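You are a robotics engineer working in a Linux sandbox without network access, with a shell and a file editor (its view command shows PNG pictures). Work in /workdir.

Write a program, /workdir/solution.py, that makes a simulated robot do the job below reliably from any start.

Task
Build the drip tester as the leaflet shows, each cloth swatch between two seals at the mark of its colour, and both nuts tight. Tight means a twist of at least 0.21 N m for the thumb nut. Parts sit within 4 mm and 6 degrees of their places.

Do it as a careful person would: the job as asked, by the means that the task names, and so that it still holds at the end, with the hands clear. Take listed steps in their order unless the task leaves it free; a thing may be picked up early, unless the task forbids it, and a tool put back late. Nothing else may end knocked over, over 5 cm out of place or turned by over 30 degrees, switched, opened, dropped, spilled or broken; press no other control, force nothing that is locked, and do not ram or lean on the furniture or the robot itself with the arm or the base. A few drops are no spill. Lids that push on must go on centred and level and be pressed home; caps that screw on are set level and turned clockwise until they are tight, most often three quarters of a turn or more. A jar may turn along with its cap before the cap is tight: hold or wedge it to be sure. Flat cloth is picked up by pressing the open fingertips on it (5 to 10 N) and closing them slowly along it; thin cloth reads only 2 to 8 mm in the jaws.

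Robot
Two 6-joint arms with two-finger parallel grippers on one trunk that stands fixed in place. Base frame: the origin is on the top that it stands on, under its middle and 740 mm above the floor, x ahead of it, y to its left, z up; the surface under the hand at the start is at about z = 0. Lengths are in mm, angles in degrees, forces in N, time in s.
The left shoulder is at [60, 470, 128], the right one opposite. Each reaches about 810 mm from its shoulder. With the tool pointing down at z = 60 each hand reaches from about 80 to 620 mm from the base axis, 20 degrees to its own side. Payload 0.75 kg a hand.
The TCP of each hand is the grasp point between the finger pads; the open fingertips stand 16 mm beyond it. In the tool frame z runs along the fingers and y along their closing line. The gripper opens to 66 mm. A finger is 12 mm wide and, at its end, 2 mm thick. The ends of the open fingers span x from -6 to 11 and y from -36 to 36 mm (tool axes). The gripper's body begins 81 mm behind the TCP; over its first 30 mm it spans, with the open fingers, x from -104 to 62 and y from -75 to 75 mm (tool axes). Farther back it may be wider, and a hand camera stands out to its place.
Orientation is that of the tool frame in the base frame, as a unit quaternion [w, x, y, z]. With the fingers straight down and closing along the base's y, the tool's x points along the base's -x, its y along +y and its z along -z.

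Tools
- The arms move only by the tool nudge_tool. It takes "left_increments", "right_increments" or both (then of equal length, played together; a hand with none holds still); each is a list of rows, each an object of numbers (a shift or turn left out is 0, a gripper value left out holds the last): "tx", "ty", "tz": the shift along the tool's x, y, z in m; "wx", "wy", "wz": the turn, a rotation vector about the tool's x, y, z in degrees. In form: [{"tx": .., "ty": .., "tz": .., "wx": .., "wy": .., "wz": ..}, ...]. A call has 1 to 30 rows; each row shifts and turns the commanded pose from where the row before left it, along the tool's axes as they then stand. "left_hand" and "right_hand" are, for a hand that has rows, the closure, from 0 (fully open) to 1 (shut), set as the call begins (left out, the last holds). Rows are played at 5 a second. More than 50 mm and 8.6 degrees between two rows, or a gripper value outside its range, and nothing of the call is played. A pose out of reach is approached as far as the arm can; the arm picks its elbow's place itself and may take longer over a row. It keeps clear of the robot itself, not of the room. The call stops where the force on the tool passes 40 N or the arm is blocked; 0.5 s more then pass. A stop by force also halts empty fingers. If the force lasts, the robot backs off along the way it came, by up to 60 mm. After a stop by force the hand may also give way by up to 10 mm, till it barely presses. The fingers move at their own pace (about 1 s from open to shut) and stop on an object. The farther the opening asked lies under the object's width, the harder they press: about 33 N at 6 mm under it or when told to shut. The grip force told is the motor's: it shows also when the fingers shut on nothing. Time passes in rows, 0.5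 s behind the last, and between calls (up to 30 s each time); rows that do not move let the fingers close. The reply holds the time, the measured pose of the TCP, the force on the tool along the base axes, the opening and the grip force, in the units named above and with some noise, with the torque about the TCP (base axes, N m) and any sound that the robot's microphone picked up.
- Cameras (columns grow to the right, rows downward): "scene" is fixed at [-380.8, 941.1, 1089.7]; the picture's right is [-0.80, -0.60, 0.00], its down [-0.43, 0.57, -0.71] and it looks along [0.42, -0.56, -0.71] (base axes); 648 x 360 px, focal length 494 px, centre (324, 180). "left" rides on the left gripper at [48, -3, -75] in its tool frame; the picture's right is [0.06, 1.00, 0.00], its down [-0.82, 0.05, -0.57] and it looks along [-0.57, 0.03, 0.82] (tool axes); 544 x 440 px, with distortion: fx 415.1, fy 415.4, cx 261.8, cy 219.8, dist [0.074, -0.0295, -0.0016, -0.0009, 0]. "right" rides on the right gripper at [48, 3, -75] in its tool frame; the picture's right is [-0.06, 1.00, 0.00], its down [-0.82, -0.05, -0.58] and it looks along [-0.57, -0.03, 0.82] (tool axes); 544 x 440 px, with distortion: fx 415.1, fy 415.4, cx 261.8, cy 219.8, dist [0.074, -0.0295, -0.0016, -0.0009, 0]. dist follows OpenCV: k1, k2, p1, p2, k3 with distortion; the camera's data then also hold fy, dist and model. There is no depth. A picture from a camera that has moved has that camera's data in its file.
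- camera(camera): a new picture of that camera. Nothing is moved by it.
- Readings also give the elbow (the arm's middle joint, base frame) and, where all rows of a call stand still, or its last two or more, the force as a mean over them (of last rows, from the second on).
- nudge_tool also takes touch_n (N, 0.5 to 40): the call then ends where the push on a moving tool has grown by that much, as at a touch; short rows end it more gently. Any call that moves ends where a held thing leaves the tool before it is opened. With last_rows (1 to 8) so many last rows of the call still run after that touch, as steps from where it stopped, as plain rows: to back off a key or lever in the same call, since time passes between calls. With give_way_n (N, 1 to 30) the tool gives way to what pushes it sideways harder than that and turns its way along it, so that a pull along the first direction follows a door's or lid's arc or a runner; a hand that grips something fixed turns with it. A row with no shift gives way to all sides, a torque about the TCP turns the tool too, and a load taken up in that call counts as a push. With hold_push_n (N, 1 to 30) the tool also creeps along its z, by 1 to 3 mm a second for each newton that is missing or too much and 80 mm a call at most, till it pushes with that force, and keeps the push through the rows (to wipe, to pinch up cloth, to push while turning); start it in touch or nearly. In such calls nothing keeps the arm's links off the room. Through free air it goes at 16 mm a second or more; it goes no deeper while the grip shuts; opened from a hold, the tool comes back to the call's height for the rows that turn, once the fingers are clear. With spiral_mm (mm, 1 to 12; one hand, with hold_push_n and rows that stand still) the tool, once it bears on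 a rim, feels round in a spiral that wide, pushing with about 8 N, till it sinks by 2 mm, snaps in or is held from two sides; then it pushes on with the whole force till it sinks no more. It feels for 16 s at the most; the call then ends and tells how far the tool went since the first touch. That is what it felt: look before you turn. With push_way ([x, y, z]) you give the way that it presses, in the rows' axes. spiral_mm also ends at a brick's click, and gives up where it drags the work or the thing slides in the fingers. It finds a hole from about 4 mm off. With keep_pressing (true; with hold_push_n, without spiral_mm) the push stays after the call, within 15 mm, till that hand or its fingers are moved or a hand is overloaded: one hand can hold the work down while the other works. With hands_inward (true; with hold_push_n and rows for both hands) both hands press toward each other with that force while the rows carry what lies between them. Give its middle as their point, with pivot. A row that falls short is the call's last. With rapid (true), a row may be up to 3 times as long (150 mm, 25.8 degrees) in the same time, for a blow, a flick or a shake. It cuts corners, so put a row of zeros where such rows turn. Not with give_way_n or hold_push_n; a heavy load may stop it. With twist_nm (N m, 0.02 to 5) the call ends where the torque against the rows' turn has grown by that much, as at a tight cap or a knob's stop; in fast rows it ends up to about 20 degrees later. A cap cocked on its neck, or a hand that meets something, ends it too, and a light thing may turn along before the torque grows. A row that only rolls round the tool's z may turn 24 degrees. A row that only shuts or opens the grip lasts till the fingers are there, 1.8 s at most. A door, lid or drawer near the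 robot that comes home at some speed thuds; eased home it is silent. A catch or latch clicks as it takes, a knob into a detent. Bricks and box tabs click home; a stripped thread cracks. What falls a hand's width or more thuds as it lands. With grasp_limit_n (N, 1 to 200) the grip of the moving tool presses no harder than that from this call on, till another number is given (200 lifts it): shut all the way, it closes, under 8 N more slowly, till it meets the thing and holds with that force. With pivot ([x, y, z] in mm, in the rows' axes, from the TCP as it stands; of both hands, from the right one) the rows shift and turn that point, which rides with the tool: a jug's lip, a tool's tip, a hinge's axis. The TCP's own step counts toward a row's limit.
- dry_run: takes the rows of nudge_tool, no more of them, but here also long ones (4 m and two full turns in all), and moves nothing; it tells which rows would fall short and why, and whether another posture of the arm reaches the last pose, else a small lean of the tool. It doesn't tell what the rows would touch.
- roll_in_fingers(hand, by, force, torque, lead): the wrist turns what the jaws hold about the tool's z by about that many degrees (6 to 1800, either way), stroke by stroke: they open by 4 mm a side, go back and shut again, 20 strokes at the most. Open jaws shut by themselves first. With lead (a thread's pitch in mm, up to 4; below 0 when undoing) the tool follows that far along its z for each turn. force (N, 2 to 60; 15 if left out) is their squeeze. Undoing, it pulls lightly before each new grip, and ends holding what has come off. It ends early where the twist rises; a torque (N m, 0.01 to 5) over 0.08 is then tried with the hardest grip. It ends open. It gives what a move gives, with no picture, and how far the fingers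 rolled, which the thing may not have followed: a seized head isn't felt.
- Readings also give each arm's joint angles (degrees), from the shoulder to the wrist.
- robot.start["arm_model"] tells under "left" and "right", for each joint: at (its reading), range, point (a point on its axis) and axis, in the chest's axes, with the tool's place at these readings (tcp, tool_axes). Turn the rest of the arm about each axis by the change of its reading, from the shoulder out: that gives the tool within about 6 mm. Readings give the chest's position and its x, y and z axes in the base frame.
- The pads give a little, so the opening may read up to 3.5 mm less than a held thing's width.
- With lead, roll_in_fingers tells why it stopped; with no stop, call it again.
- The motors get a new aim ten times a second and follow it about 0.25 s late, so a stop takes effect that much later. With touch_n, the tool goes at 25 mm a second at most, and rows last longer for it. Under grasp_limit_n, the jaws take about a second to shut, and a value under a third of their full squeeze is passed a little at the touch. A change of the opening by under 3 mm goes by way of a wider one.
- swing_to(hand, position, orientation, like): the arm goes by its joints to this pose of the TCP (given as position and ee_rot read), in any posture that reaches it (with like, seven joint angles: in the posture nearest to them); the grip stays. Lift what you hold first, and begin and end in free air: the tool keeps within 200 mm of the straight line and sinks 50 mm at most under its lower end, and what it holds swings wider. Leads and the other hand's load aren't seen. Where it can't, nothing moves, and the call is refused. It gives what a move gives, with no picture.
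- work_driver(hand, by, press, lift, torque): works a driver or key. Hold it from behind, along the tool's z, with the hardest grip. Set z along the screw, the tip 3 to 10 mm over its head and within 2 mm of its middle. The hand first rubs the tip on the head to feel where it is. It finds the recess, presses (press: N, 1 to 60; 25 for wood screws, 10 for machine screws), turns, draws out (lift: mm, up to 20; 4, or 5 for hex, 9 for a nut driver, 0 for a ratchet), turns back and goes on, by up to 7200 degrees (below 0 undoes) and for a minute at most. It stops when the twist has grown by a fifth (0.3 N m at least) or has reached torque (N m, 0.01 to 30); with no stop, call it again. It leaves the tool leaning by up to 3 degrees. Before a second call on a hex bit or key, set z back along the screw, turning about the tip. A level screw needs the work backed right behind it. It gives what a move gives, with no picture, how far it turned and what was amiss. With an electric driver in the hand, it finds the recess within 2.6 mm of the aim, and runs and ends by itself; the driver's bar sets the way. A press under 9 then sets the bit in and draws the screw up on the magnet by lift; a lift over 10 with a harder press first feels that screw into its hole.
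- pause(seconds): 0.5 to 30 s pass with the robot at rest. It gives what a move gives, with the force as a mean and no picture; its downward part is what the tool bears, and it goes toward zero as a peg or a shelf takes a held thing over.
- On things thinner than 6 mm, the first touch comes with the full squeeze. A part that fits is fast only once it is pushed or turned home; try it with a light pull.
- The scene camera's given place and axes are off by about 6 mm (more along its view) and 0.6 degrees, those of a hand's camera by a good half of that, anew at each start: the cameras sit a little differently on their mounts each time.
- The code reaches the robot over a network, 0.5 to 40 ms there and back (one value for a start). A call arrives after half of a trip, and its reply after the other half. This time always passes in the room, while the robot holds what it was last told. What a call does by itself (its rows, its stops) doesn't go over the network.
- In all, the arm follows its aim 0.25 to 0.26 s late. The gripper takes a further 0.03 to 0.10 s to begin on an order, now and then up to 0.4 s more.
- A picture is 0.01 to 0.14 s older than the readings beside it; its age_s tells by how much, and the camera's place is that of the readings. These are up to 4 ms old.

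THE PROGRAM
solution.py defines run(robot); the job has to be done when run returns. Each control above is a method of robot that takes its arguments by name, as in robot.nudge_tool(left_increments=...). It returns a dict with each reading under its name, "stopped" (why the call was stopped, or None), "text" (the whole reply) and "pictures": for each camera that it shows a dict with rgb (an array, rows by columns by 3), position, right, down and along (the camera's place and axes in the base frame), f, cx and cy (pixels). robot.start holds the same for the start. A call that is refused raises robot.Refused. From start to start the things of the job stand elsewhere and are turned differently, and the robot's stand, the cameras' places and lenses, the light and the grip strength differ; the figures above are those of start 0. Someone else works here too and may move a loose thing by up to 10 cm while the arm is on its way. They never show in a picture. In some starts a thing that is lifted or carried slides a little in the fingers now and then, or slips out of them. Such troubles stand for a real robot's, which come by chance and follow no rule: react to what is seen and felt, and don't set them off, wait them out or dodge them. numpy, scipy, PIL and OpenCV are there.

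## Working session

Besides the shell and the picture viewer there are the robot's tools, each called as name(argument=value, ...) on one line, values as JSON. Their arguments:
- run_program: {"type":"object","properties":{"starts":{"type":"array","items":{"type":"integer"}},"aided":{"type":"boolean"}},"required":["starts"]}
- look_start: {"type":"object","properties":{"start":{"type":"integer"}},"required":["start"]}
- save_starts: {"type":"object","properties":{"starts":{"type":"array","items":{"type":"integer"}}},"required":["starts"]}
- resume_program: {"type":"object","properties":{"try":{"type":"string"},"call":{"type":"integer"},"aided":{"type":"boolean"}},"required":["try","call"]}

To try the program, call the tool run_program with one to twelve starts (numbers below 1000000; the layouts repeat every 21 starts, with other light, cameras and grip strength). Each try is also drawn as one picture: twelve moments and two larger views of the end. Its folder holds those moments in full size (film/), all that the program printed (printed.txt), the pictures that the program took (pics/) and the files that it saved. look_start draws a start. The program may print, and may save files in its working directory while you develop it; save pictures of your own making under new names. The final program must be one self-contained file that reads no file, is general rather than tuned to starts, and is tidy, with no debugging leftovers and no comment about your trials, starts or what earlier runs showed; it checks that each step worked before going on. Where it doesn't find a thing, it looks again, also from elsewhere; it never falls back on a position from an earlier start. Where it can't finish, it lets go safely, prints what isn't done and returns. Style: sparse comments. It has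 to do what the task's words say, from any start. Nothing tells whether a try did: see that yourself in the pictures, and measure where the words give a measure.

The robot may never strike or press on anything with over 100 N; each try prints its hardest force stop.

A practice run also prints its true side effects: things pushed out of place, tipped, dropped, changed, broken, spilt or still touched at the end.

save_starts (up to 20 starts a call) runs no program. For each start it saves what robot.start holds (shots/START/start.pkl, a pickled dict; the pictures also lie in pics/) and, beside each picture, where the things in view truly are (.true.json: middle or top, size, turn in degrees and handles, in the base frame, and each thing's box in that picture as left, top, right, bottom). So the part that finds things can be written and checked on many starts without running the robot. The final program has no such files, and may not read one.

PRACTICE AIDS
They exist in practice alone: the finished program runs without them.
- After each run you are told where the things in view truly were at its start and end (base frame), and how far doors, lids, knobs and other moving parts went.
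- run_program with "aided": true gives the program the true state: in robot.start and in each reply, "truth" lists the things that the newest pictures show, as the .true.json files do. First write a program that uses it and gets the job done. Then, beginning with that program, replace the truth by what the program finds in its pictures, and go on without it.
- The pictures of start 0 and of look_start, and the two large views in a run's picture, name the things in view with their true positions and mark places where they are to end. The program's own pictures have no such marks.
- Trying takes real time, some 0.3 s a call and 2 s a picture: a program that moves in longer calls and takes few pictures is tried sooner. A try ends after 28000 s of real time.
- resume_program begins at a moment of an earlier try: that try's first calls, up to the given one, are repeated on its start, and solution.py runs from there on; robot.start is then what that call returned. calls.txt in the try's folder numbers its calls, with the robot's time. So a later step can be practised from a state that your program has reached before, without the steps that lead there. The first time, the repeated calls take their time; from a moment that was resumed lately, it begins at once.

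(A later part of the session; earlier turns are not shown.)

```bash
cd /workdir; cat src/d_vision.py
```

```text
# ---------------------------------------------------------------- pictures

# For each material, the least and the most of log(red/green), log(blue/green) and log(brightness),
# with the table's colour as the unit.
TONES = np.array([
    [[-0.03, -0.08, -1.2], [0.04, 0.04, 0.4]],  # TABLE
    [[-0.14, 0.08, -0.5], [-0.04, 0.26, 0.8]],  # WHITE
    [[-0.20, -0.03, -4.0], [0.04, 0.30, -0.88]],  # BLACK
    [[-0.15, 0.17, -1.0], [-0.08, 0.27, -0.22]],  # GREY
    [[-3.00, 0.00, -2.5], [-0.45, 0.40, 0.3]],  # TEAL
    [[0.38, -2.00, -2.0], [2.00, 0.10, 0.5]],  # ORANGE
    [[-1.00, 0.60, -2.0], [0.20, 3.00, 0.3]],  # BLUE
    [[0.00, -4.00, -2.2], [0.40, -0.45, 0.4]],  # YELLOW
    [[-0.08, -4.00, -2.5], [0.50, -0.25, 0.6]],  # BRASS
    [[-0.40, 0.08, -1.1], [-0.15, 0.36, 0.3]],  # GLASS
    [[0.11, -0.45, -1.2], [0.35, -0.08, 0.3]],  # WOOD
    [[-0.16, 0.08, -0.8], [-0.04, 0.30, 0.8]],  # STEEL
    [[-0.16, -0.08, -1.5], [0.06, 0.28, 0.8]],  # MIRROR
    [[-0.25, -0.20, -4.0], [0.20, 0.35, -0.35]],  # BORE
    [[-9.00, -9.00, -9.0], [9.00, 9.00, 9.0]],  # VAGUE
], np.float32)
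TONE_BLUR = np.array([0.04, 0.05, 0.25], np.float32)
ALIKE = np.all((TONES.mean(1)[:, None] > TONES[:, 0]) & (TONES.mean(1)[:, None] < TONES[:, 1]), axis=2)
DISTINCT = ~(ALIKE | ALIKE.T)
BORDER = 12


def tones(colours, table):
    red, green, blue = np.moveaxis(np.log(colours * (200 / table).astype(np.float32) + 10), -1, 0)
    return red - green, blue - green, (red + green + blue) / 3 - np.float32(np.log(210))


def table_colour(colours, guess):
    """The colour of those pixels that share the guess's hue, if there are enough of them."""
    red, blue, bright = tones(colours, guess)
    table = (np.abs(red) < 0.04) & (np.abs(blue) < 0.06) & (bright > -0.8)
    return np.median(colours[table], axis=0) if table.mean() > 0.05 else guess


class View:
    """A hand's picture, freed of distortion, with the readings that go with it."""

    def __init__(self, picture, arm):
        self.arm, self.q, self.width = arm, arm.q, arm.width
        self.lens = np.array([[picture["f"], 0, picture["cx"]], [0, picture["fy"], picture["cy"]], [0, 0, 1]])
        self.size = np.array(picture["rgb"].shape[1::-1])
        maps = cv2.initUndistortRectifyMap(self.lens, np.array(picture["dist"]), None, self.lens,
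                                           tuple(self.size.tolist()), cv2.CV_32FC1)
        rgb = cv2.remap(np.ascontiguousarray(picture["rgb"]), *maps, cv2.INTER_CUBIC, borderMode=cv2.BORDER_REPLICATE)
        self.image = cv2.GaussianBlur(rgb.astype(np.float32), (0, 0), 0.7)
        self.suits = None

    def grade(self, table):
        """Works out how well each pixel suits each material, from 0 to 255."""
        channels = tones(self.image, table)
        self.suits = np.empty((len(TONES), *self.image.shape[:2]), np.uint8)
        for material, (low, high) in enumerate(TONES):
            off = [np.maximum(a - c, c - b) / blur for c, a, b, blur in zip(channels, low, high, TONE_BLUR)]
            self.suits[material] = 255 * np.clip(1 - np.maximum(np.maximum(off[0], off[1]), off[2]), 0, 1)

    def suit(self, materials, pixels):
        u, v = (np.clip(pixels[..., k] + 0.5, 0, self.size[k] - 1).astype(int) for k in (0, 1))
        return self.suits[materials, v, u] / np.float32(255)

    def shows(self, pixels):
        return np.all((pixels > BORDER) & (pixels < self.size - BORDER), axis=-1)

    def project(self, camera, points):
        local = (points - camera[:3, 3]) @ camera[:3, :3]
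        return (local @ self.lens.T)[..., :2] / np.maximum(local[..., 2:], 1)

    def trace(self, camera, points, tangents):
        """The pixels of edge samples and the edges' normals there."""
        pixels = self.project(camera, points)
        along = self.project(camera, points + 0.1 * tangents) - pixels
        return pixels, np.c_[along[:, 1], -along[:, 0]] / (norm(along, axis=1)[:, None] + 1e-12)

    def rays(self, camera, pixels):
        rays = np.c_[pixels, np.ones(len(pixels))] @ inv(self.lens).T @ camera[:3, :3].T
        return rays / norm(rays, axis=1)[:, None]

    def dropped(self, pixels, height):
        """Where the pixels' rays meet a level plane."""
        camera = self.arm.camera
        rays = self.rays(camera, pixels)
        return camera[:3, 3] + rays * ((camera[2, 3] - height) / np.maximum(-rays[:, 2:], 0.05))

    def rates(self, camera, points, normals):
        """How far a twist moves each point's pixel along its normal."""
        local = (points - camera[:3, 3]) @ camera[:3, :3]
        depth = np.maximum(local[:, 2:], 1)
        across = normals * np.diag(self.lens)[:2] / depth
        shift = np.c_[across, -(across * local[:, :2] / depth).sum(1)] @ camera[:3, :3].T
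        return np.c_[shift, np.cross(points, shift)]

    def search(self, pixels, normals, sides, radius):
        """The offset of the likeliest edge along each normal, and how far it is to be trusted."""
        offsets = np.arange(-np.ceil(radius) - 4.5, np.ceil(radius) + 4.6, 0.5)
        spots = (pixels[:, None] + offsets[:, None] * normals[:, None]).astype(np.float32)
        colours = cv2.remap(self.image, spots[..., 0], spots[..., 1], cv2.INTER_CUBIC, borderMode=cv2.BORDER_REPLICATE)
        slope = norm(colours[:, 9:-7] - colours[:, 7:-9], axis=2)
        before, middle, after = slope[:, :-2], slope[:, 1:-1], slope[:, 2:]
        first, second = (0.1 + 0.9 * self.suit(sides[:, [k]], spots) for k in (0, 1))
        beside = first[:, 4:-14] * second[:, 14:-4]
        trust = (np.clip((middle - 2.5) / 7, 0, 1) * ((middle >= before) & (middle > after))
                 * np.maximum(first[:, 4:-14], first[:, :-18]) * np.maximum(second[:, 14:-4], second[:, 18:]))
        offsets = offsets[9:-9]
        merit = trust * np.sqrt((beside + 0.2) * np.minimum(middle, 50)) * np.exp(-(offsets / radius)**2)
        best = np.arange(len(pixels)), merit.argmax(1)
        bend = np.minimum(before[best] - 2 * middle[best] + after[best], -1e-6)
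        return offsets[best[1]] + np.clip(0.25 * (before[best] - after[best]) / bend, -0.5, 0.5), trust[best]


def visible_edges(view, camera, scene, everywhere=False):
    """Points, tangents and the materials to either side of the edges that the scene's first shape shows."""
    shape, pose = scene[0]
    points, tangents = shape.edges(apply(inv(pose), camera[:3, 3]))
    places = apply(pose, points)
    pixels, normals = view.trace(camera, places, tangents @ pose[:3, :3].T)
    keep = np.flatnonzero(((places - camera[:3, 3]) @ camera[:3, 2] > 30) & (view.shows(pixels) | everywhere))
    keep = keep[np.linspace(0, len(keep) - 1, min(len(keep), 500)).astype(int)]
    beside = np.vstack([pixels[keep] + offset * normals[keep] for offset in (-2, -0.15, 0.15, 2)])
    ranges, materials, owners = (a.reshape(4, -1) for a in cast(scene, camera[:3, 3], view.rays(camera, beside)))
    beyond = ranges[1:3] - norm(places[keep] - camera[:3, 3], axis=1)
    seen = (beyond.max(0) > -1.5) & np.any((owners[1:3] == 0) & (beyond > -12) & (beyond < 3), axis=0)
    seen &= (materials[0] == materials[1]) & (materials[2] == materials[3]) & np.all(materials != VAGUE, axis=0)
    return points[keep[seen]], tangents[keep[seen]], materials[1:3, seen].T


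# ------------------------------------------------------------------ belief

class Belief:
    """A Kalman filter over the arms' errors and the poses of the things."""

    def __init__(self):
        self.x, self.cov = np.zeros(0), np.zeros((0, 0))

    def add(self, sigmas):
        self.x = np.r_[self.x, np.zeros(len(sigmas))]
        self.cov = block_diag(self.cov, np.diag(np.square(sigmas)))
        return slice(len(self.x) - len(sigmas), len(self.x))

    def loosen(self, slot, sigmas, keep=1.0):
        self.x[slot] *= keep
        self.cov[slot] *= keep
        self.cov[:, slot] *= keep
        self.cov[slot, slot] += np.diag(np.square(sigmas))


class Thing:
    """A thing on the table, in a hand or on the base: `parent` is None, the arm or the base."""

    def __init__(self, belief, kind):
        self.belief, self.kind, self.slot = belief, kind, belief.add(np.zeros(6))
        self.parent, self.anchor, self.offset = None, frame(), frame()
        self.lost, self.dropped, self.agreement, self.support = False, False, 0.0, 0.0

    def put(self, parent, anchor, offset, sigmas):
        """The sigmas tell how far it may be shifted along and turned about the anchor's axes."""
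        self.parent, self.anchor, self.offset = parent, anchor, offset
        self.belief.loosen(self.slot, sigmas, keep=0)

    @property
    def hinge(self):
        own = stepped(self.anchor, self.belief.x[self.slot])
        return self.parent.pose @ own if self.parent else own

    @property
    def pose(self):
        return self.hinge @ self.offset

    def motion(self):
        """Columns: the twist that each entry of the belief gives it."""
        motion = self.parent.motion() if self.parent else np.zeros((6, len(self.belief.x)))
        motion[:, self.slot] += twists(self.hinge)
        return motion


class Hand:
    """Where a hand and its camera truly are, given the readings of the joints."""

    SLACK = np.array([0.7, 0.7, 0.7, 0.2, 0.2, 0.2])

    def __init__(self, belief, name):
        self.belief, self.name = belief, name
        self.joints = belief.add([1.5, 1, 1, 2.2, 1.6, 2.2, 0.15, 0.3, 0.5, 0.5])
        self.flange = belief.add([0.7, 0.7, 0.7, 0.3, 0.3, 0.3])
        self.slack = belief.add(self.SLACK)
        self.mount = belief.add([2.5, 2.5, 4.5, 0.25, 0.25, 0.25])
        self.q, self.last_seen, self.width, self.table, self.held = np.zeros(6), np.zeros(6), OPEN, None, None

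    def bends(self, q):
        """How the joints' zero errors and their give under the arm's weight add to the readings."""
        return np.c_[np.eye(6), np.diag(gravity(self.name, q))[:, 1:5]]

    def pose_at(self, q):
        x = self.belief.x
        return stepped(forward(self.name, q + self.bends(q) @ x[self.joints]), x[self.flange] + x[self.slack])

    def joints_for(self, pose):
        """The readings at which the tool truly has this pose, or None."""
        x = self.belief.x
        q = inverse(self.name, pose @ inv(stepped(frame(), x[self.flange] + x[self.slack])))
        return None if q is None else q - self.bends(q - x[self.joints][:6]) @ x[self.joints]

    @property
    def pose(self):
        return self.pose_at(self.q)

    @property
    def camera(self):
        return self.pose @ stepped(MOUNT[self.name], self.belief.x[self.mount])

    def motion(self):
        motion, bends = np.zeros((6, len(self.belief.x))), self.bends(self.q)
        motion[:, self.joints] = joint_twists(self.name, self.q + bends @ self.belief.x[self.joints]) @ bends
        motion[:, self.flange] = motion[:, self.slack] = twists(self.pose)
        return motion

    def camera_motion(self):
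        motion = self.motion()
        motion[:, self.mount] = twists(self.camera)
        return motion

    def fingers(self):
        pose = self.pose
        return [(shape, pose @ frame([0, side * self.width / 2, 0])) for side, shape in FINGERS.items()]

    def age(self):
        """What the model of the arm misses stays much the same only over short moves."""
        keep = 0.98 * np.exp(-norm(self.q - self.last_seen) / 40)
        self.belief.loosen(self.slack, self.SLACK * np.sqrt(1 - keep**2), keep)
        self.last_seen = self.q


class Fit:
    """Moves the belief till a thing's edges lie on those in a picture."""

    def __init__(self, view, thing, alone=False):
        self.view, self.thing, self.belief = view, thing, thing.belief
        self.prior = self.belief.x.copy()
        self.link = thing.motion() - view.arm.camera_motion() * (not alone)
        self.gain = self.belief.cov @ self.link.T
        self.spread = self.link @ self.gain
        self.information, self.count, self.agreement = np.zeros((6, 6)), 0, 0.0
        self.unsettled = self.spread

    def placed(self, edges):
        camera, pose = self.view.arm.camera, self.thing.pose
        points = apply(pose, edges[0])
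        return (camera, points, *self.view.trace(camera, points, edges[1] @ pose[:3, :3].T))

    def slide(self, edges):
        """Tries all likely shifts in the picture, takes the best and gives its score."""
        keep = np.flatnonzero(DISTINCT[tuple(edges[2].T)])
        if len(keep) < 6:
            return 0.0
        edges = [a[keep[::len(keep) // 90 + 1]] for a in edges]
        view, sides = self.view, edges[2]
        camera, points, pixels, normals = self.placed(edges)
        middle = points[np.argsort(norm(pixels - view.size / 2, axis=1))[:len(points) // 2]].mean(0)
        rates = view.rates(camera, np.array([middle, middle]), np.eye(2))
        scatter = rates @ self.spread @ rates.T + 0.01 * np.eye(2)
        ways = self.gain @ rates.T @ inv(scatter)
        self.unsettled = self.spread - self.link @ ways @ rates @ self.spread
        variances, axes = np.linalg.eigh(scatter)
        sigmas = np.minimum(np.sqrt(variances), 120)
        step = max(1.5, np.sqrt(sigmas.prod() / 80))
        grid = np.array(list(itertools.product(*(np.arange(-n, n + 1) * step for n in (3.5 * sigmas / step).round()))))
        oddness = norm(grid / np.maximum(sigmas, step / 2), axis=1)
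        shifts, oddness = grid[oddness < 3.6] @ axes.T, oddness[oddness < 3.6]
        moves = np.array([twist[:3] + np.cross(twist[3:], points) for twist in (self.link @ ways).T])
        spots = view.project(camera, points + np.tensordot(shifts, moves, 1))
        reach = max(3, step) * normals
        match = view.suit(sides[:, 0], spots - reach) * view.suit(sides[:, 1], spots + reach)
        scores = np.where(view.shows(spots), match, 0.2).mean(1) * (1 - 0.01 * oddness**2)
        self.belief.x = self.prior + ways @ shifts[scores.argmax()]
        return scores.max()

    def settle(self, edges):
        if len(edges[0]) < 6:
            self.count, self.agreement = 0, 0.0
            return
        view, sides = self.view, edges[2]
        telling = DISTINCT[tuple(sides.T)]
        camera, points, pixels, normals = self.placed(edges)
        noise = np.hypot(0.5, 0.25 * view.lens[0, 0] / norm(points - camera[:3, 3], axis=1))
        rates = view.rates(camera, points, normals)
        doubt = np.sqrt(np.abs((rates @ self.unsettled * rates).sum(1)).max())
        least = 2.2 * np.median(noise) + 0.7
        for radius in np.geomspace(np.clip(2.5 * doubt, least + 1.5, 16), least, 5):
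            offsets, trust = view.search(pixels, normals, sides, radius)
            weights = (trust * np.where(telling, 1, 0.4 * min(1, 4 / radius)**2) * view.shows(pixels)
                       / (1 + (2 * offsets / radius)**2)**2 / noise**2 * min(0.5, 40 / len(points)))
            self.information = rates.T @ (rates * weights[:, None])
            pull = rates.T @ (weights * offsets) + self.information @ self.link @ (self.belief.x - self.prior)
            self.pull = np.linalg.solve(np.eye(6) + self.information @ self.spread, pull)
            self.belief.x = self.prior + self.gain @ self.pull
            camera, points, pixels, normals = self.placed(edges)
            rates = view.rates(camera, points, normals)
        offsets, trust = view.search(pixels, normals, sides, least)
        self.count = telling.sum()
        self.agreement = np.sum(telling & (trust > 0.25) & (np.abs(offsets) < 0.8 * least)) / max(self.count, 1)
        self.unsettled = np.linalg.solve(np.eye(6) + self.spread @ self.information, self.spread)

    def surprise(self):
        """How many sigmas the fit lies from what was believed."""
        return np.sqrt(abs(self.pull @ self.spread @ self.pull))

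    def vagueness(self):
        """How well the fit tells where the thing is, seen from the camera."""
        rates = np.c_[np.eye(3), np.cross(self.thing.pose[:3, 3], np.eye(3))]
        return np.sqrt(np.linalg.eigvalsh(rates @ self.unsettled @ rates.T).max())

    def accept(self):
        learnt = np.linalg.solve(np.eye(6) + self.information @ self.spread, self.information)
        cov = self.belief.cov - self.gain @ learnt @ self.gain.T
        self.belief.cov = (cov + cov.T) / 2
        self.thing.agreement, self.thing.lost = self.agreement, False

    def reject(self):
        self.belief.x = self.prior.copy()
```

```bash
cd /workdir; cat src/e_world.py src/f_arm.py
```

```text
# ------------------------------------------------------------------- world

class World:
    """The things that have been seen so far."""

    def __init__(self):
        self.belief, self.things, self.spare, self.table = Belief(), [], None, None

    def all_of(self, kind):
        return [thing for thing in self.things if thing.kind is kind]

    def missing(self):
        return [kind for kind in KINDS if sum(not thing.lost for thing in self.all_of(kind)) < kind.count]

    def scene(self, view, first=None):
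        shown = [first] * (first is not None) + [t for t in self.things if t is not first and not t.lost]
        return [(thing.kind.shape, thing.pose) for thing in shown] + view.arm.fingers() + FIXTURES + [(self.table, frame())]

    def edges(self, view, thing):
        return visible_edges(view, view.arm.camera, self.scene(view, thing))

    def calibrate(self, arm, views):
        """Finds the table's colour and, from the fingers' outline, how the camera sits on its mount."""
        colours = np.vstack([view.image[::6, ::6].reshape(-1, 3) for view in views])
        warm = (colours[:, 1] > 70) & (colours[:, 0] > 1.12 * colours[:, 2])
        arm.table = table_colour(colours, np.median(colours[warm if warm.mean() > 0.2 else ...], axis=0))
        blend = copy.copy(views[0])
        blend.image = np.median([view.image for view in views], axis=0)
        blend.grade(arm.table)
        pieces = [line(*(FINGER_OUTLINE[[k, k + 1]] + [0, views[0].width / 2, 0])[::side] * [1, side, 1], spacing)
                  for side in ENDS for k, spacing in ((0, 1.5), (2, 0.7), (3, 1.5))]
        points, tangents = (np.vstack(a) for a in zip(*pieces))
        edges = points, tangents, np.tile([MIRROR, BLACK], (len(points), 1))
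        fingers = Thing(self.belief, None)
        fingers.put(arm, frame(), frame(), np.zeros(6))
        trials = []
        for depth in (0, -5, 5, -10, 10, -15, 15):
            self.belief.x[arm.mount] = [0, 0, depth, 0, 0, 0]
            fit = Fit(blend, fingers)
            fit.slide(edges)
            fit.settle(edges)
            fit.settle(edges)
            trials.append((fit.agreement - 0.005 * abs(depth), fit, self.belief.x))
            fit.reject()
        _, fit, self.belief.x = max(trials, key=lambda trial: trial[0])
        fit.accept()
        return fit.agreement > 0.6

    def see(self, view, sought=()):
        """Brings the belief up to date with a picture, and looks for what is sought or missing."""
        arm = view.arm
        arm.q, arm.width = view.q, view.width
        arm.age()
        arm.table = (arm.table + table_colour(view.image[::6, ::6].reshape(-1, 3), arm.table)) / 2
        view.grade(arm.table)
        for thing in self.things:
            thing.agreement = None
            self.belief.loosen(thing.slot, self.freedom(thing) * (0.12 if thing is arm.held else 0.015))
        camera = arm.camera
        shown = {thing: view.shows(view.project(camera, apply(thing.pose, thing.kind.shape.cloud))).sum()
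                 / norm(thing.pose[:3, 3] - camera[:3, 3]) for thing in self.things if not thing.lost}
        for thing in sorted(shown, key=lambda t: (t is not arm.held, t.kind is LEAFLET, -shown[t])):
            if shown[thing] and norm(thing.pose[:3, 3] - camera[:3, 3]) < 650 + thing.kind.high[0]:
                self.track(view, thing)
        self.discover(view, [kind for kind in KINDS if kind in sought or kind in self.missing()])
        view.suits = None

    def freedom(self, thing):
        """How far a thing may have been knocked, along and about the axes of its anchor."""
        turn = 0 if thing.kind.round else 1
        if isinstance(thing.parent, Hand):
            return np.array([4, 0.7, 4, 1.5, 8, 2])
        if thing.parent:
            return np.array([2, 2, 1.5, 1.5, 1.5, turn])
        if thing.kind is FUNNEL or thing.dropped or thing.offset[2, 2] < 0.9:
            return np.array([6, 6, 3, 3, 3, 6])
        return np.array([6, 6, 0, 0, 0, 3 * turn])

    def match(self, view, thing, edges):
        fit = Fit(view, thing, alone=thing.kind is LEAFLET)
        before = view.project(view.arm.camera, apply(thing.pose, edges[0]))
        fit.slide(edges)
        fit.settle(edges)
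        if np.abs(view.project(view.arm.camera, apply(thing.pose, edges[0])) - before).max() > 5:
            fit.settle(self.edges(view, thing))
        return fit

    def track(self, view, thing):
        edges = self.edges(view, thing)
        if DISTINCT[tuple(edges[2].T)].sum() < 8:
            return
        fit = self.match(view, thing, edges)
        if fit.agreement >= 0.75 and fit.surprise() < 5:
            return fit.accept()
        tight = fit.agreement if fit.count >= 8 and fit.surprise() < 5 else 0
        found, cov = self.belief.x, self.belief.cov.copy()
        fit.reject()
        self.belief.loosen(thing.slot, self.freedom(thing))
        loose = self.match(view, thing, edges)
        if loose.agreement >= max(0.6, tight + 0.12) and loose.count >= 14:
            return loose.accept()
        self.belief.x, self.belief.cov = found, cov
        if tight >= 0.5:
            return fit.accept()
        fit.reject()
        thing.agreement = fit.agreement
        near = norm(thing.pose[:3, 3] - view.arm.camera[:3, 3]) < 500
        if not thing.parent and near and fit.count >= (20 if thing.kind.round else 60) and fit.agreement < 0.3:
            thing.lost = True

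    def unexplained(self, view):
        """The pixels that should show the bare table."""
        camera, (width, height) = view.arm.camera, view.size
        pixels = np.mgrid[1.5:width:4, 1.5:height:4].T.reshape(-1, 2)
        ranges, materials, _ = cast(self.scene(view), camera[:3, 3], view.rays(camera, pixels))
        bare = ((materials == TABLE) & (ranges < 700)).reshape(-1, len(np.arange(1.5, width, 4))).astype(np.uint8)
        return cv2.erode(cv2.resize(bare, (width, height), interpolation=cv2.INTER_NEAREST), np.ones((5, 5))) > 0

    def discover(self, view, kinds):
        bare = self.unexplained(view) if kinds else None
        for kind in kinds:
            while ((kind.round or kind in self.missing())
                   and any(self.adopt(view, kind, seeds) for seeds in self.candidates(view, kind, bare))):
                bare = self.unexplained(view)

    def candidates(self, view, kind, bare):
        """For each patch of the kind's colour, poses from which to start a fit."""
        camera = view.arm.camera
        size = kind.high - kind.low
        patches = cv2.morphologyEx(((view.suits[kind.colour] > 128) & bare).astype(np.uint8), cv2.MORPH_OPEN, np.ones((2, 2)))
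        _, labels, stats, _ = cv2.connectedComponentsWithStats(cv2.morphologyEx(patches, cv2.MORPH_CLOSE, np.ones((3, 3))))
        by_table = cv2.dilate(view.suits[TABLE], np.ones((7, 7))) > 200

        def dropped(mask, height):
            return view.dropped(np.argwhere(mask)[:, ::-1], height)

        for label in 1 + np.argsort(-stats[1:, cv2.CC_STAT_AREA])[:8]:
            if stats[label, cv2.CC_STAT_AREA] < 25:
                break
            patch = labels == label
            level = kind.height * (1 if kind is SLEEVE else 0.55) if kind.round else 7 * (kind is not LEAFLET)
            middle = dropped(patch, level).mean(0)
            area = stats[label, cv2.CC_STAT_AREA] * (norm(middle - camera[:3, 3]) / view.lens[0, 0])**2
            if area < 0.15 * min(size[0] * size[1], 40000) or area > 4 * size[0] * max(size[1:]):
                continue
            if kind.round:
                yield self.round_seeds(kind, lambda height: dropped(patch, height).mean(0))
            else:
                yield self.straight_seeds(kind, middle, dropped(patch & by_table, level))

    def round_seeds(self, kind, middle_at):
        fallen = kind is FUNNEL or any(thing.lost and thing.dropped for thing in self.all_of(kind))
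        seeds = []
        for tipped in (0, *kind.rests) if fallen else (0,):
            lying = 0 < tipped < 180
            middle = middle_at(kind.width / 2 if lying else kind.height * (1 if kind is SLEEVE else 0.55))
            sigma = 5 + 0.15 * kind.height
            sigmas = [sigma, sigma, 2.5 * fallen, 2 * fallen, 4 * fallen, 10 * lying]
            seeds += [(frame(middle * [1, 1, 0], rot_z(yaw)), kind.resting(tipped), sigmas)
                      for yaw in (range(0, 360, 20) if lying else (0,))]
        if fallen:
            seeds.append((shifted(seeds[0][0], SEAL.height * UP), *seeds[0][1:]))
        return seeds

    def straight_seeds(self, kind, middle, rim):
        """Lays a long side of the kind along the straightest stretches of the patch's rim."""
        seeds = []
        for _ in range(2):
            if len(rim) < 20:
                break
            normals = np.array([rot_z(angle)[1] for angle in range(0, 180, 2)])
            levels = ((rim - middle) @ normals.T / 4).round()
            tallies = [np.unique(column, return_counts=True) for column in levels.T]
            best = np.argmax([counts.max() for _, counts in tallies])
            on_line = np.abs(levels[:, best] - tallies[best][0][tallies[best][1].argmax()]) < 1.5
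            inward = normals[best] * np.sign((middle - rim[on_line].mean(0)) @ normals[best])
            along = rim[on_line] @ np.cross(inward, UP)
            centre = (rim[on_line][along.argmin()] + rim[on_line][along.argmax()]) / 2 - kind.low[1] * inward
            sigma = max(2 * kind.high[0] - np.ptp(along), 0) / 5 + 5
            seeds += [(frame(centre * [1, 1, 0], rot_z(heading(inward) - 90 + flip)), frame(), [sigma, 5, 0, 0, 0, 3])
                      for flip in ((0, 180) if kind is BASE else (0,))]
            rim = rim[~on_line]
        return seeds

    def adopt(self, view, kind, seeds):
        """Takes the best of the seeds for a thing of this kind, if the picture bears it out."""
        if not seeds:
            return False
        lost = [thing for thing in self.all_of(kind) if thing.lost]
        self.spare = self.spare or Thing(self.belief, kind)
        thing = min(lost, key=lambda t: norm(t.pose[:3, 3] - seeds[0][0][:3, 3])) if lost else self.spare
        thing.kind = kind
        before = self.belief.x.copy(), self.belief.cov.copy(), thing.anchor, thing.offset
        trials = []
        for anchor, offset, sigmas in seeds:
            thing.put(None, anchor, offset, np.multiply(sigmas, [1, 1, 0, 0, 0, 0]))
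            trials.append((self.slid(view, thing), thing.hinge, offset, sigmas))
        fits = []
        for score, anchor, offset, sigmas in sorted(trials, key=lambda trial: -trial[0])[:3]:
            if score > 0.3:
                thing.put(None, anchor, offset, np.maximum(sigmas, [15, 15, 0, 0, 0, 0]))
                fit = self.settled(view, thing)
                fits.append((fit.agreement * self.convincing(view, fit), thing.hinge, offset, sigmas))
        if fits and max(fit[0] for fit in fits) >= 0.7:
            _, anchor, offset, sigmas = max(fits, key=lambda fit: fit[0])
            thing.put(None, anchor, offset, np.multiply(sigmas, [0, 0, 1, 1, 1, 4]) + [60, 60, 0, 0, 0, 0])
            self.settled(view, thing, alone=kind is LEAFLET).accept()
            if thing is self.spare:
                self.things.append(thing)
                self.spare = None
            return True
        self.belief.x, self.belief.cov, thing.anchor, thing.offset = before
        return False

    def slid(self, view, thing):
        edges = visible_edges(view, view.arm.camera, [(thing.kind.shape, thing.pose), (self.table, frame())], everywhere=True)
        return Fit(view, thing, alone=True).slide(edges)

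    def settled(self, view, thing, alone=True):
        fit = Fit(view, thing, alone)
        if thing.kind.round or not alone:
            fit.unsettled = fit.spread * 1e-4
        for _ in range(1 + alone):
            fit.settle(self.edges(view, thing))
        return fit

    def convincing(self, view, fit):
        thing = fit.thing
        whole = visible_edges(view, view.arm.camera, [(thing.kind.shape, thing.pose), (self.table, frame())], everywhere=True)[2]
        share = fit.count / max(DISTINCT[tuple(whole.T)].sum(), 1)
        centre = apply(thing.pose, thing.kind.shape.centre)
        crowded = any(outside(other.kind.planes, apply(inv(other.pose), [centre]))[0] < -3
                      for other in self.things if other is not thing and not other.lost and not other.parent
                      and not thing.dropped)
        placed = self.on_table(thing.pose[:3, 3], 25) and (thing.kind is not LEAFLET or thing.pose[0, 1] > 0.8)
        return (placed and fit.count >= 12 and share > (0.6 if thing.kind.round else 0.1 if thing.kind is LEAFLET else 0.35)
                and fit.vagueness() < 3.5 and not crowded and self.filling(view, thing) > 0.5)

    def filling(self, view, thing):
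        """How well the pixels that the thing covers have its colours."""
        camera = view.arm.camera
        corners = np.clip(view.project(camera, apply(thing.pose, thing.kind.shape.cloud)), BORDER, view.size - BORDER)
        pixels = np.stack(np.meshgrid(*np.linspace(corners.min(0), corners.max(0), 24).T), -1).reshape(-1, 2)
        _, materials, owners = cast(self.scene(view, thing), camera[:3, 3], view.rays(camera, pixels))
        own = (owners == 0) & (materials != MIRROR)
        return view.suit(materials[own], pixels[own]).sum() / max(own.sum(), 1)


    def on_table(self, points, margin):
        return outside(self.table.prisms[0][0], np.atleast_2d(points) * [1, 1, 0] - 100 * UP).max() < -margin

    def survey(self, views):
        """Finds the table's outline, then what is on it."""
        corners = []
        for view in views:
            view.arm.q = view.q
            view.grade(view.arm.table)
            bare = cv2.erode((view.suits[TABLE] > 240).astype(np.uint8), np.ones((5, 5)))
            _, labels, stats, _ = cv2.connectedComponentsWithStats(bare)
            pixels = np.argwhere((bare > 0) & (stats[labels, cv2.CC_STAT_AREA] > 8000))[::7, ::-1]
            spots = view.dropped(pixels, 0)
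            corners.append(spots[norm(spots - view.arm.camera[:3, 3], axis=1) < 700])
            view.suits = None
        outline = cv2.boxPoints(cv2.minAreaRect(np.vstack(corners)[:, :2].astype(np.float32)))
        self.table = convex(np.array([[x, y, z] for x, y in outline for z in (-200, -0.05)]), TABLE)
        for view in views + views[::-1]:
            self.see(view, KINDS)
            for thing in self.things:
                thing.support += 0 if thing.agreement is None else thing.agreement - 0.65
        self.things = [t for kind in KINDS for t in sorted(self.all_of(kind), key=lambda t: -t.support)[:kind.count]]


# --------------------------------------------------------------------- arm

class Trouble(Exception):
    """A step did not work."""


class Arm(Hand):
    """Moves a hand to true poses in spite of the give and the friction in its joints.

    A joint comes to rest short of its aim by its sag and its play; both are learnt from move to move.
    """

    SAG = np.array([0, 0.17, 0.2, 0, 0, 0])
    PLAY = np.array([0.3, 0.55, 0.5, 0.12, 0.12, 0.25])
    DRIFT = np.array([[0.04, 0.3, 0.35, 0.03, 0.1, 0.03], [0.05, 0.08, 0.08, 0.02, 0.02, 0.03]]).T
    SCATTER = np.array([0.08, 0.09, 0.09, 0.2, 0.2, 0.25])

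    def __init__(self, robot, belief, name):
        super().__init__(belief, name)
        self.robot, self.stopped = robot, None
        self.lag, self.lag_cov = np.c_[np.zeros(6), self.PLAY], np.zeros((6, 2, 2))
        self.doubt_lag(1.5)
        self.read(robot.start)
        self.forget_aim()

    def read(self, reply):
        w, x, y, z = reply[f"{self.name}_ee_rot"]
        q = inverse(self.name, frame(reply[f"{self.name}_position"], Rotation.from_quat([x, y, z, w]).as_matrix()))
        told = np.delete(reply[f"{self.name}_joint angles"], 2)
        self.q = q if q is not None and np.abs(q - told).max() < 1 else told
        self.width, self.force = reply[f"{self.name}_grip_width"], np.array(reply[f"{self.name}_force"])
        self.stopped = reply.get("stopped")
        return reply

    def aim_for(self, q, way=0):
        return q - self.SAG * gravity(self.name, q) + self.lag[:, 0] + way * self.lag[:, 1]

    def doubt_lag(self, share):
        self.lag_cov += (share * self.DRIFT[..., None])**2 * np.eye(2)

    def learn_lag(self, way, scatter):
        rates = np.c_[np.ones(6), way] * np.abs(way)[:, None]
        shared = np.einsum("jab,jb->ja", self.lag_cov, rates)
        gain = shared / ((shared * rates).sum(1) + scatter**2)[:, None]
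        self.lag = self.lag + gain * np.clip(self.aim - self.aim_for(self.q, way), -0.8, 0.8)[:, None]
        self.lag[:, 1] = np.clip(self.lag[:, 1], 0.3 * self.PLAY, 1.8 * self.PLAY)
        self.lag_cov = self.lag_cov - gain[:, :, None] * shared[:, None]

    def forget_aim(self):
        self.aim, self.aim_known = self.aim_for(self.q), False

    def renew_aim(self):
        """After a stop the robot's own aim is unknown; a swing to where the hand is sets it."""
        aim = self.aim_for(self.q)
        pose = forward(self.name, aim)
        x, y, z, w = Rotation.from_matrix(pose[:3, :3]).as_quat()
        try:
            self.read(self.robot.swing_to(hand=self.name, position=pose[:3, 3].tolist(), orientation=[w, x, y, z],
                                          like=np.insert(aim, 2, 0).tolist()))
        except self.robot.Refused:
            return
        self.aim, self.aim_known = aim, not self.stopped

    def send(self, steps, **options):
        rows = [dict(zip(("tx", "ty", "tz", "wx", "wy", "wz"), (step * np.repeat([1e-3, 1], 3)).tolist())) for step in steps]
        for first in range(0, len(rows), 30):
            reply = self.read(self.robot.nudge_tool(**{f"{self.name}_increments": rows[first:first + 30]}, **options))
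            if self.stopped:
                self.forget_aim()
                break
        return reply

    def steer(self, aims, **options):
        poses = [forward(self.name, q) for q in [self.aim, *aims]]
        self.aim = aims[-1]
        self.send([step_between(a, b) for a, b in zip(poses, poses[1:])], **options)
        if np.abs(self.aim - self.q).max() > 6:
            self.forget_aim()
        if self.stopped:
            raise Trouble(f"the {self.name} arm was stopped: {self.stopped}")

    def follow(self, path, stride=45.0, touching=False, **options):
        """Goes through these joint readings, and eases into the last."""

        def between(start, end):
            poses = [forward(self.name, q) for q in np.linspace(start, end, 5)]
            steps = np.array([step_between(a, b) for a, b in zip(poses, poses[1:])])
            count = 4 * max(norm(steps[:, :3], axis=1).max() / stride, norm(steps[:, 3:], axis=1).max() / 7.8)
            return list(np.linspace(start, end, int(count) + 2)[1:])

        aims, at, way, before = [self.aim], self.q, np.zeros(6), self.q
        for goal in path:
            moving = np.abs(goal - at) > 0.04
            way = np.where(moving, np.sign(goal - at), way)
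            start, end = (np.where(moving, self.aim_for(q, way), aims[-1]) for q in (at, goal))
            if len(aims) == 1 and np.abs(start - self.aim)[:3].max() > 0.3:
                aims += between(self.aim, start)
            aims += between(aims[-1], end)
            at = goal
        if norm(aims[-1] - aims[-2]) > 1.5:
            aims[-1:] = [aims[-2] + share * (aims[-1] - aims[-2]) for share in (0.6, 0.9, 1)]
        self.steer(aims[1:], **options)
        self.doubt_lag(0.1 + min(norm(at - before) / 40, 1))
        if self.aim_known and not touching:
            self.learn_lag(way, self.SCATTER * (1 + stride / 30 + 2 * ~moving))

    def straight(self, pose, stride=12.0, touching=False):
        start = self.pose
        count = int(norm(pose[:3, 3] - start[:3, 3]) / 30) + 1
        path = [self.joints_for(stepped(start, k / count * step_between(start, pose))) for k in range(1, count + 1)]
        if any(goal is None for goal in path):
            raise Trouble("out of reach")
        self.follow(path, stride, touching)

    def relax(self):
        """Stops pressing on whatever the hand touches."""
        self.steer([self.aim_for(self.q)])

    def miss(self, pose, point):
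        """How far a point of the tool must still shift, and the tool turn, in base axes."""
        now = self.pose
        return np.r_[apply(pose, point) - apply(now, point), rotvec(pose[:3, :3] @ now[:3, :3].T)]

    def settle(self, pose, point, tolerances, tries=3):
        for _ in range(tries):
            if norm(self.miss(pose, point) / tolerances) < 1:
                break
            self.straight(pose, stride=5)

    def closure(self, width):
        return {f"{self.name}_hand": float(np.clip(1 - width / (OPEN + 0.6), 0, 1) * (width < OPEN))}

    def jaws(self, width):
        self.send([np.zeros(6)], **self.closure(width))
        self.doubt_lag(0.5)

    def picture(self):
        return View(self.robot.camera(camera=self.name)["pictures"][self.name], self)
```

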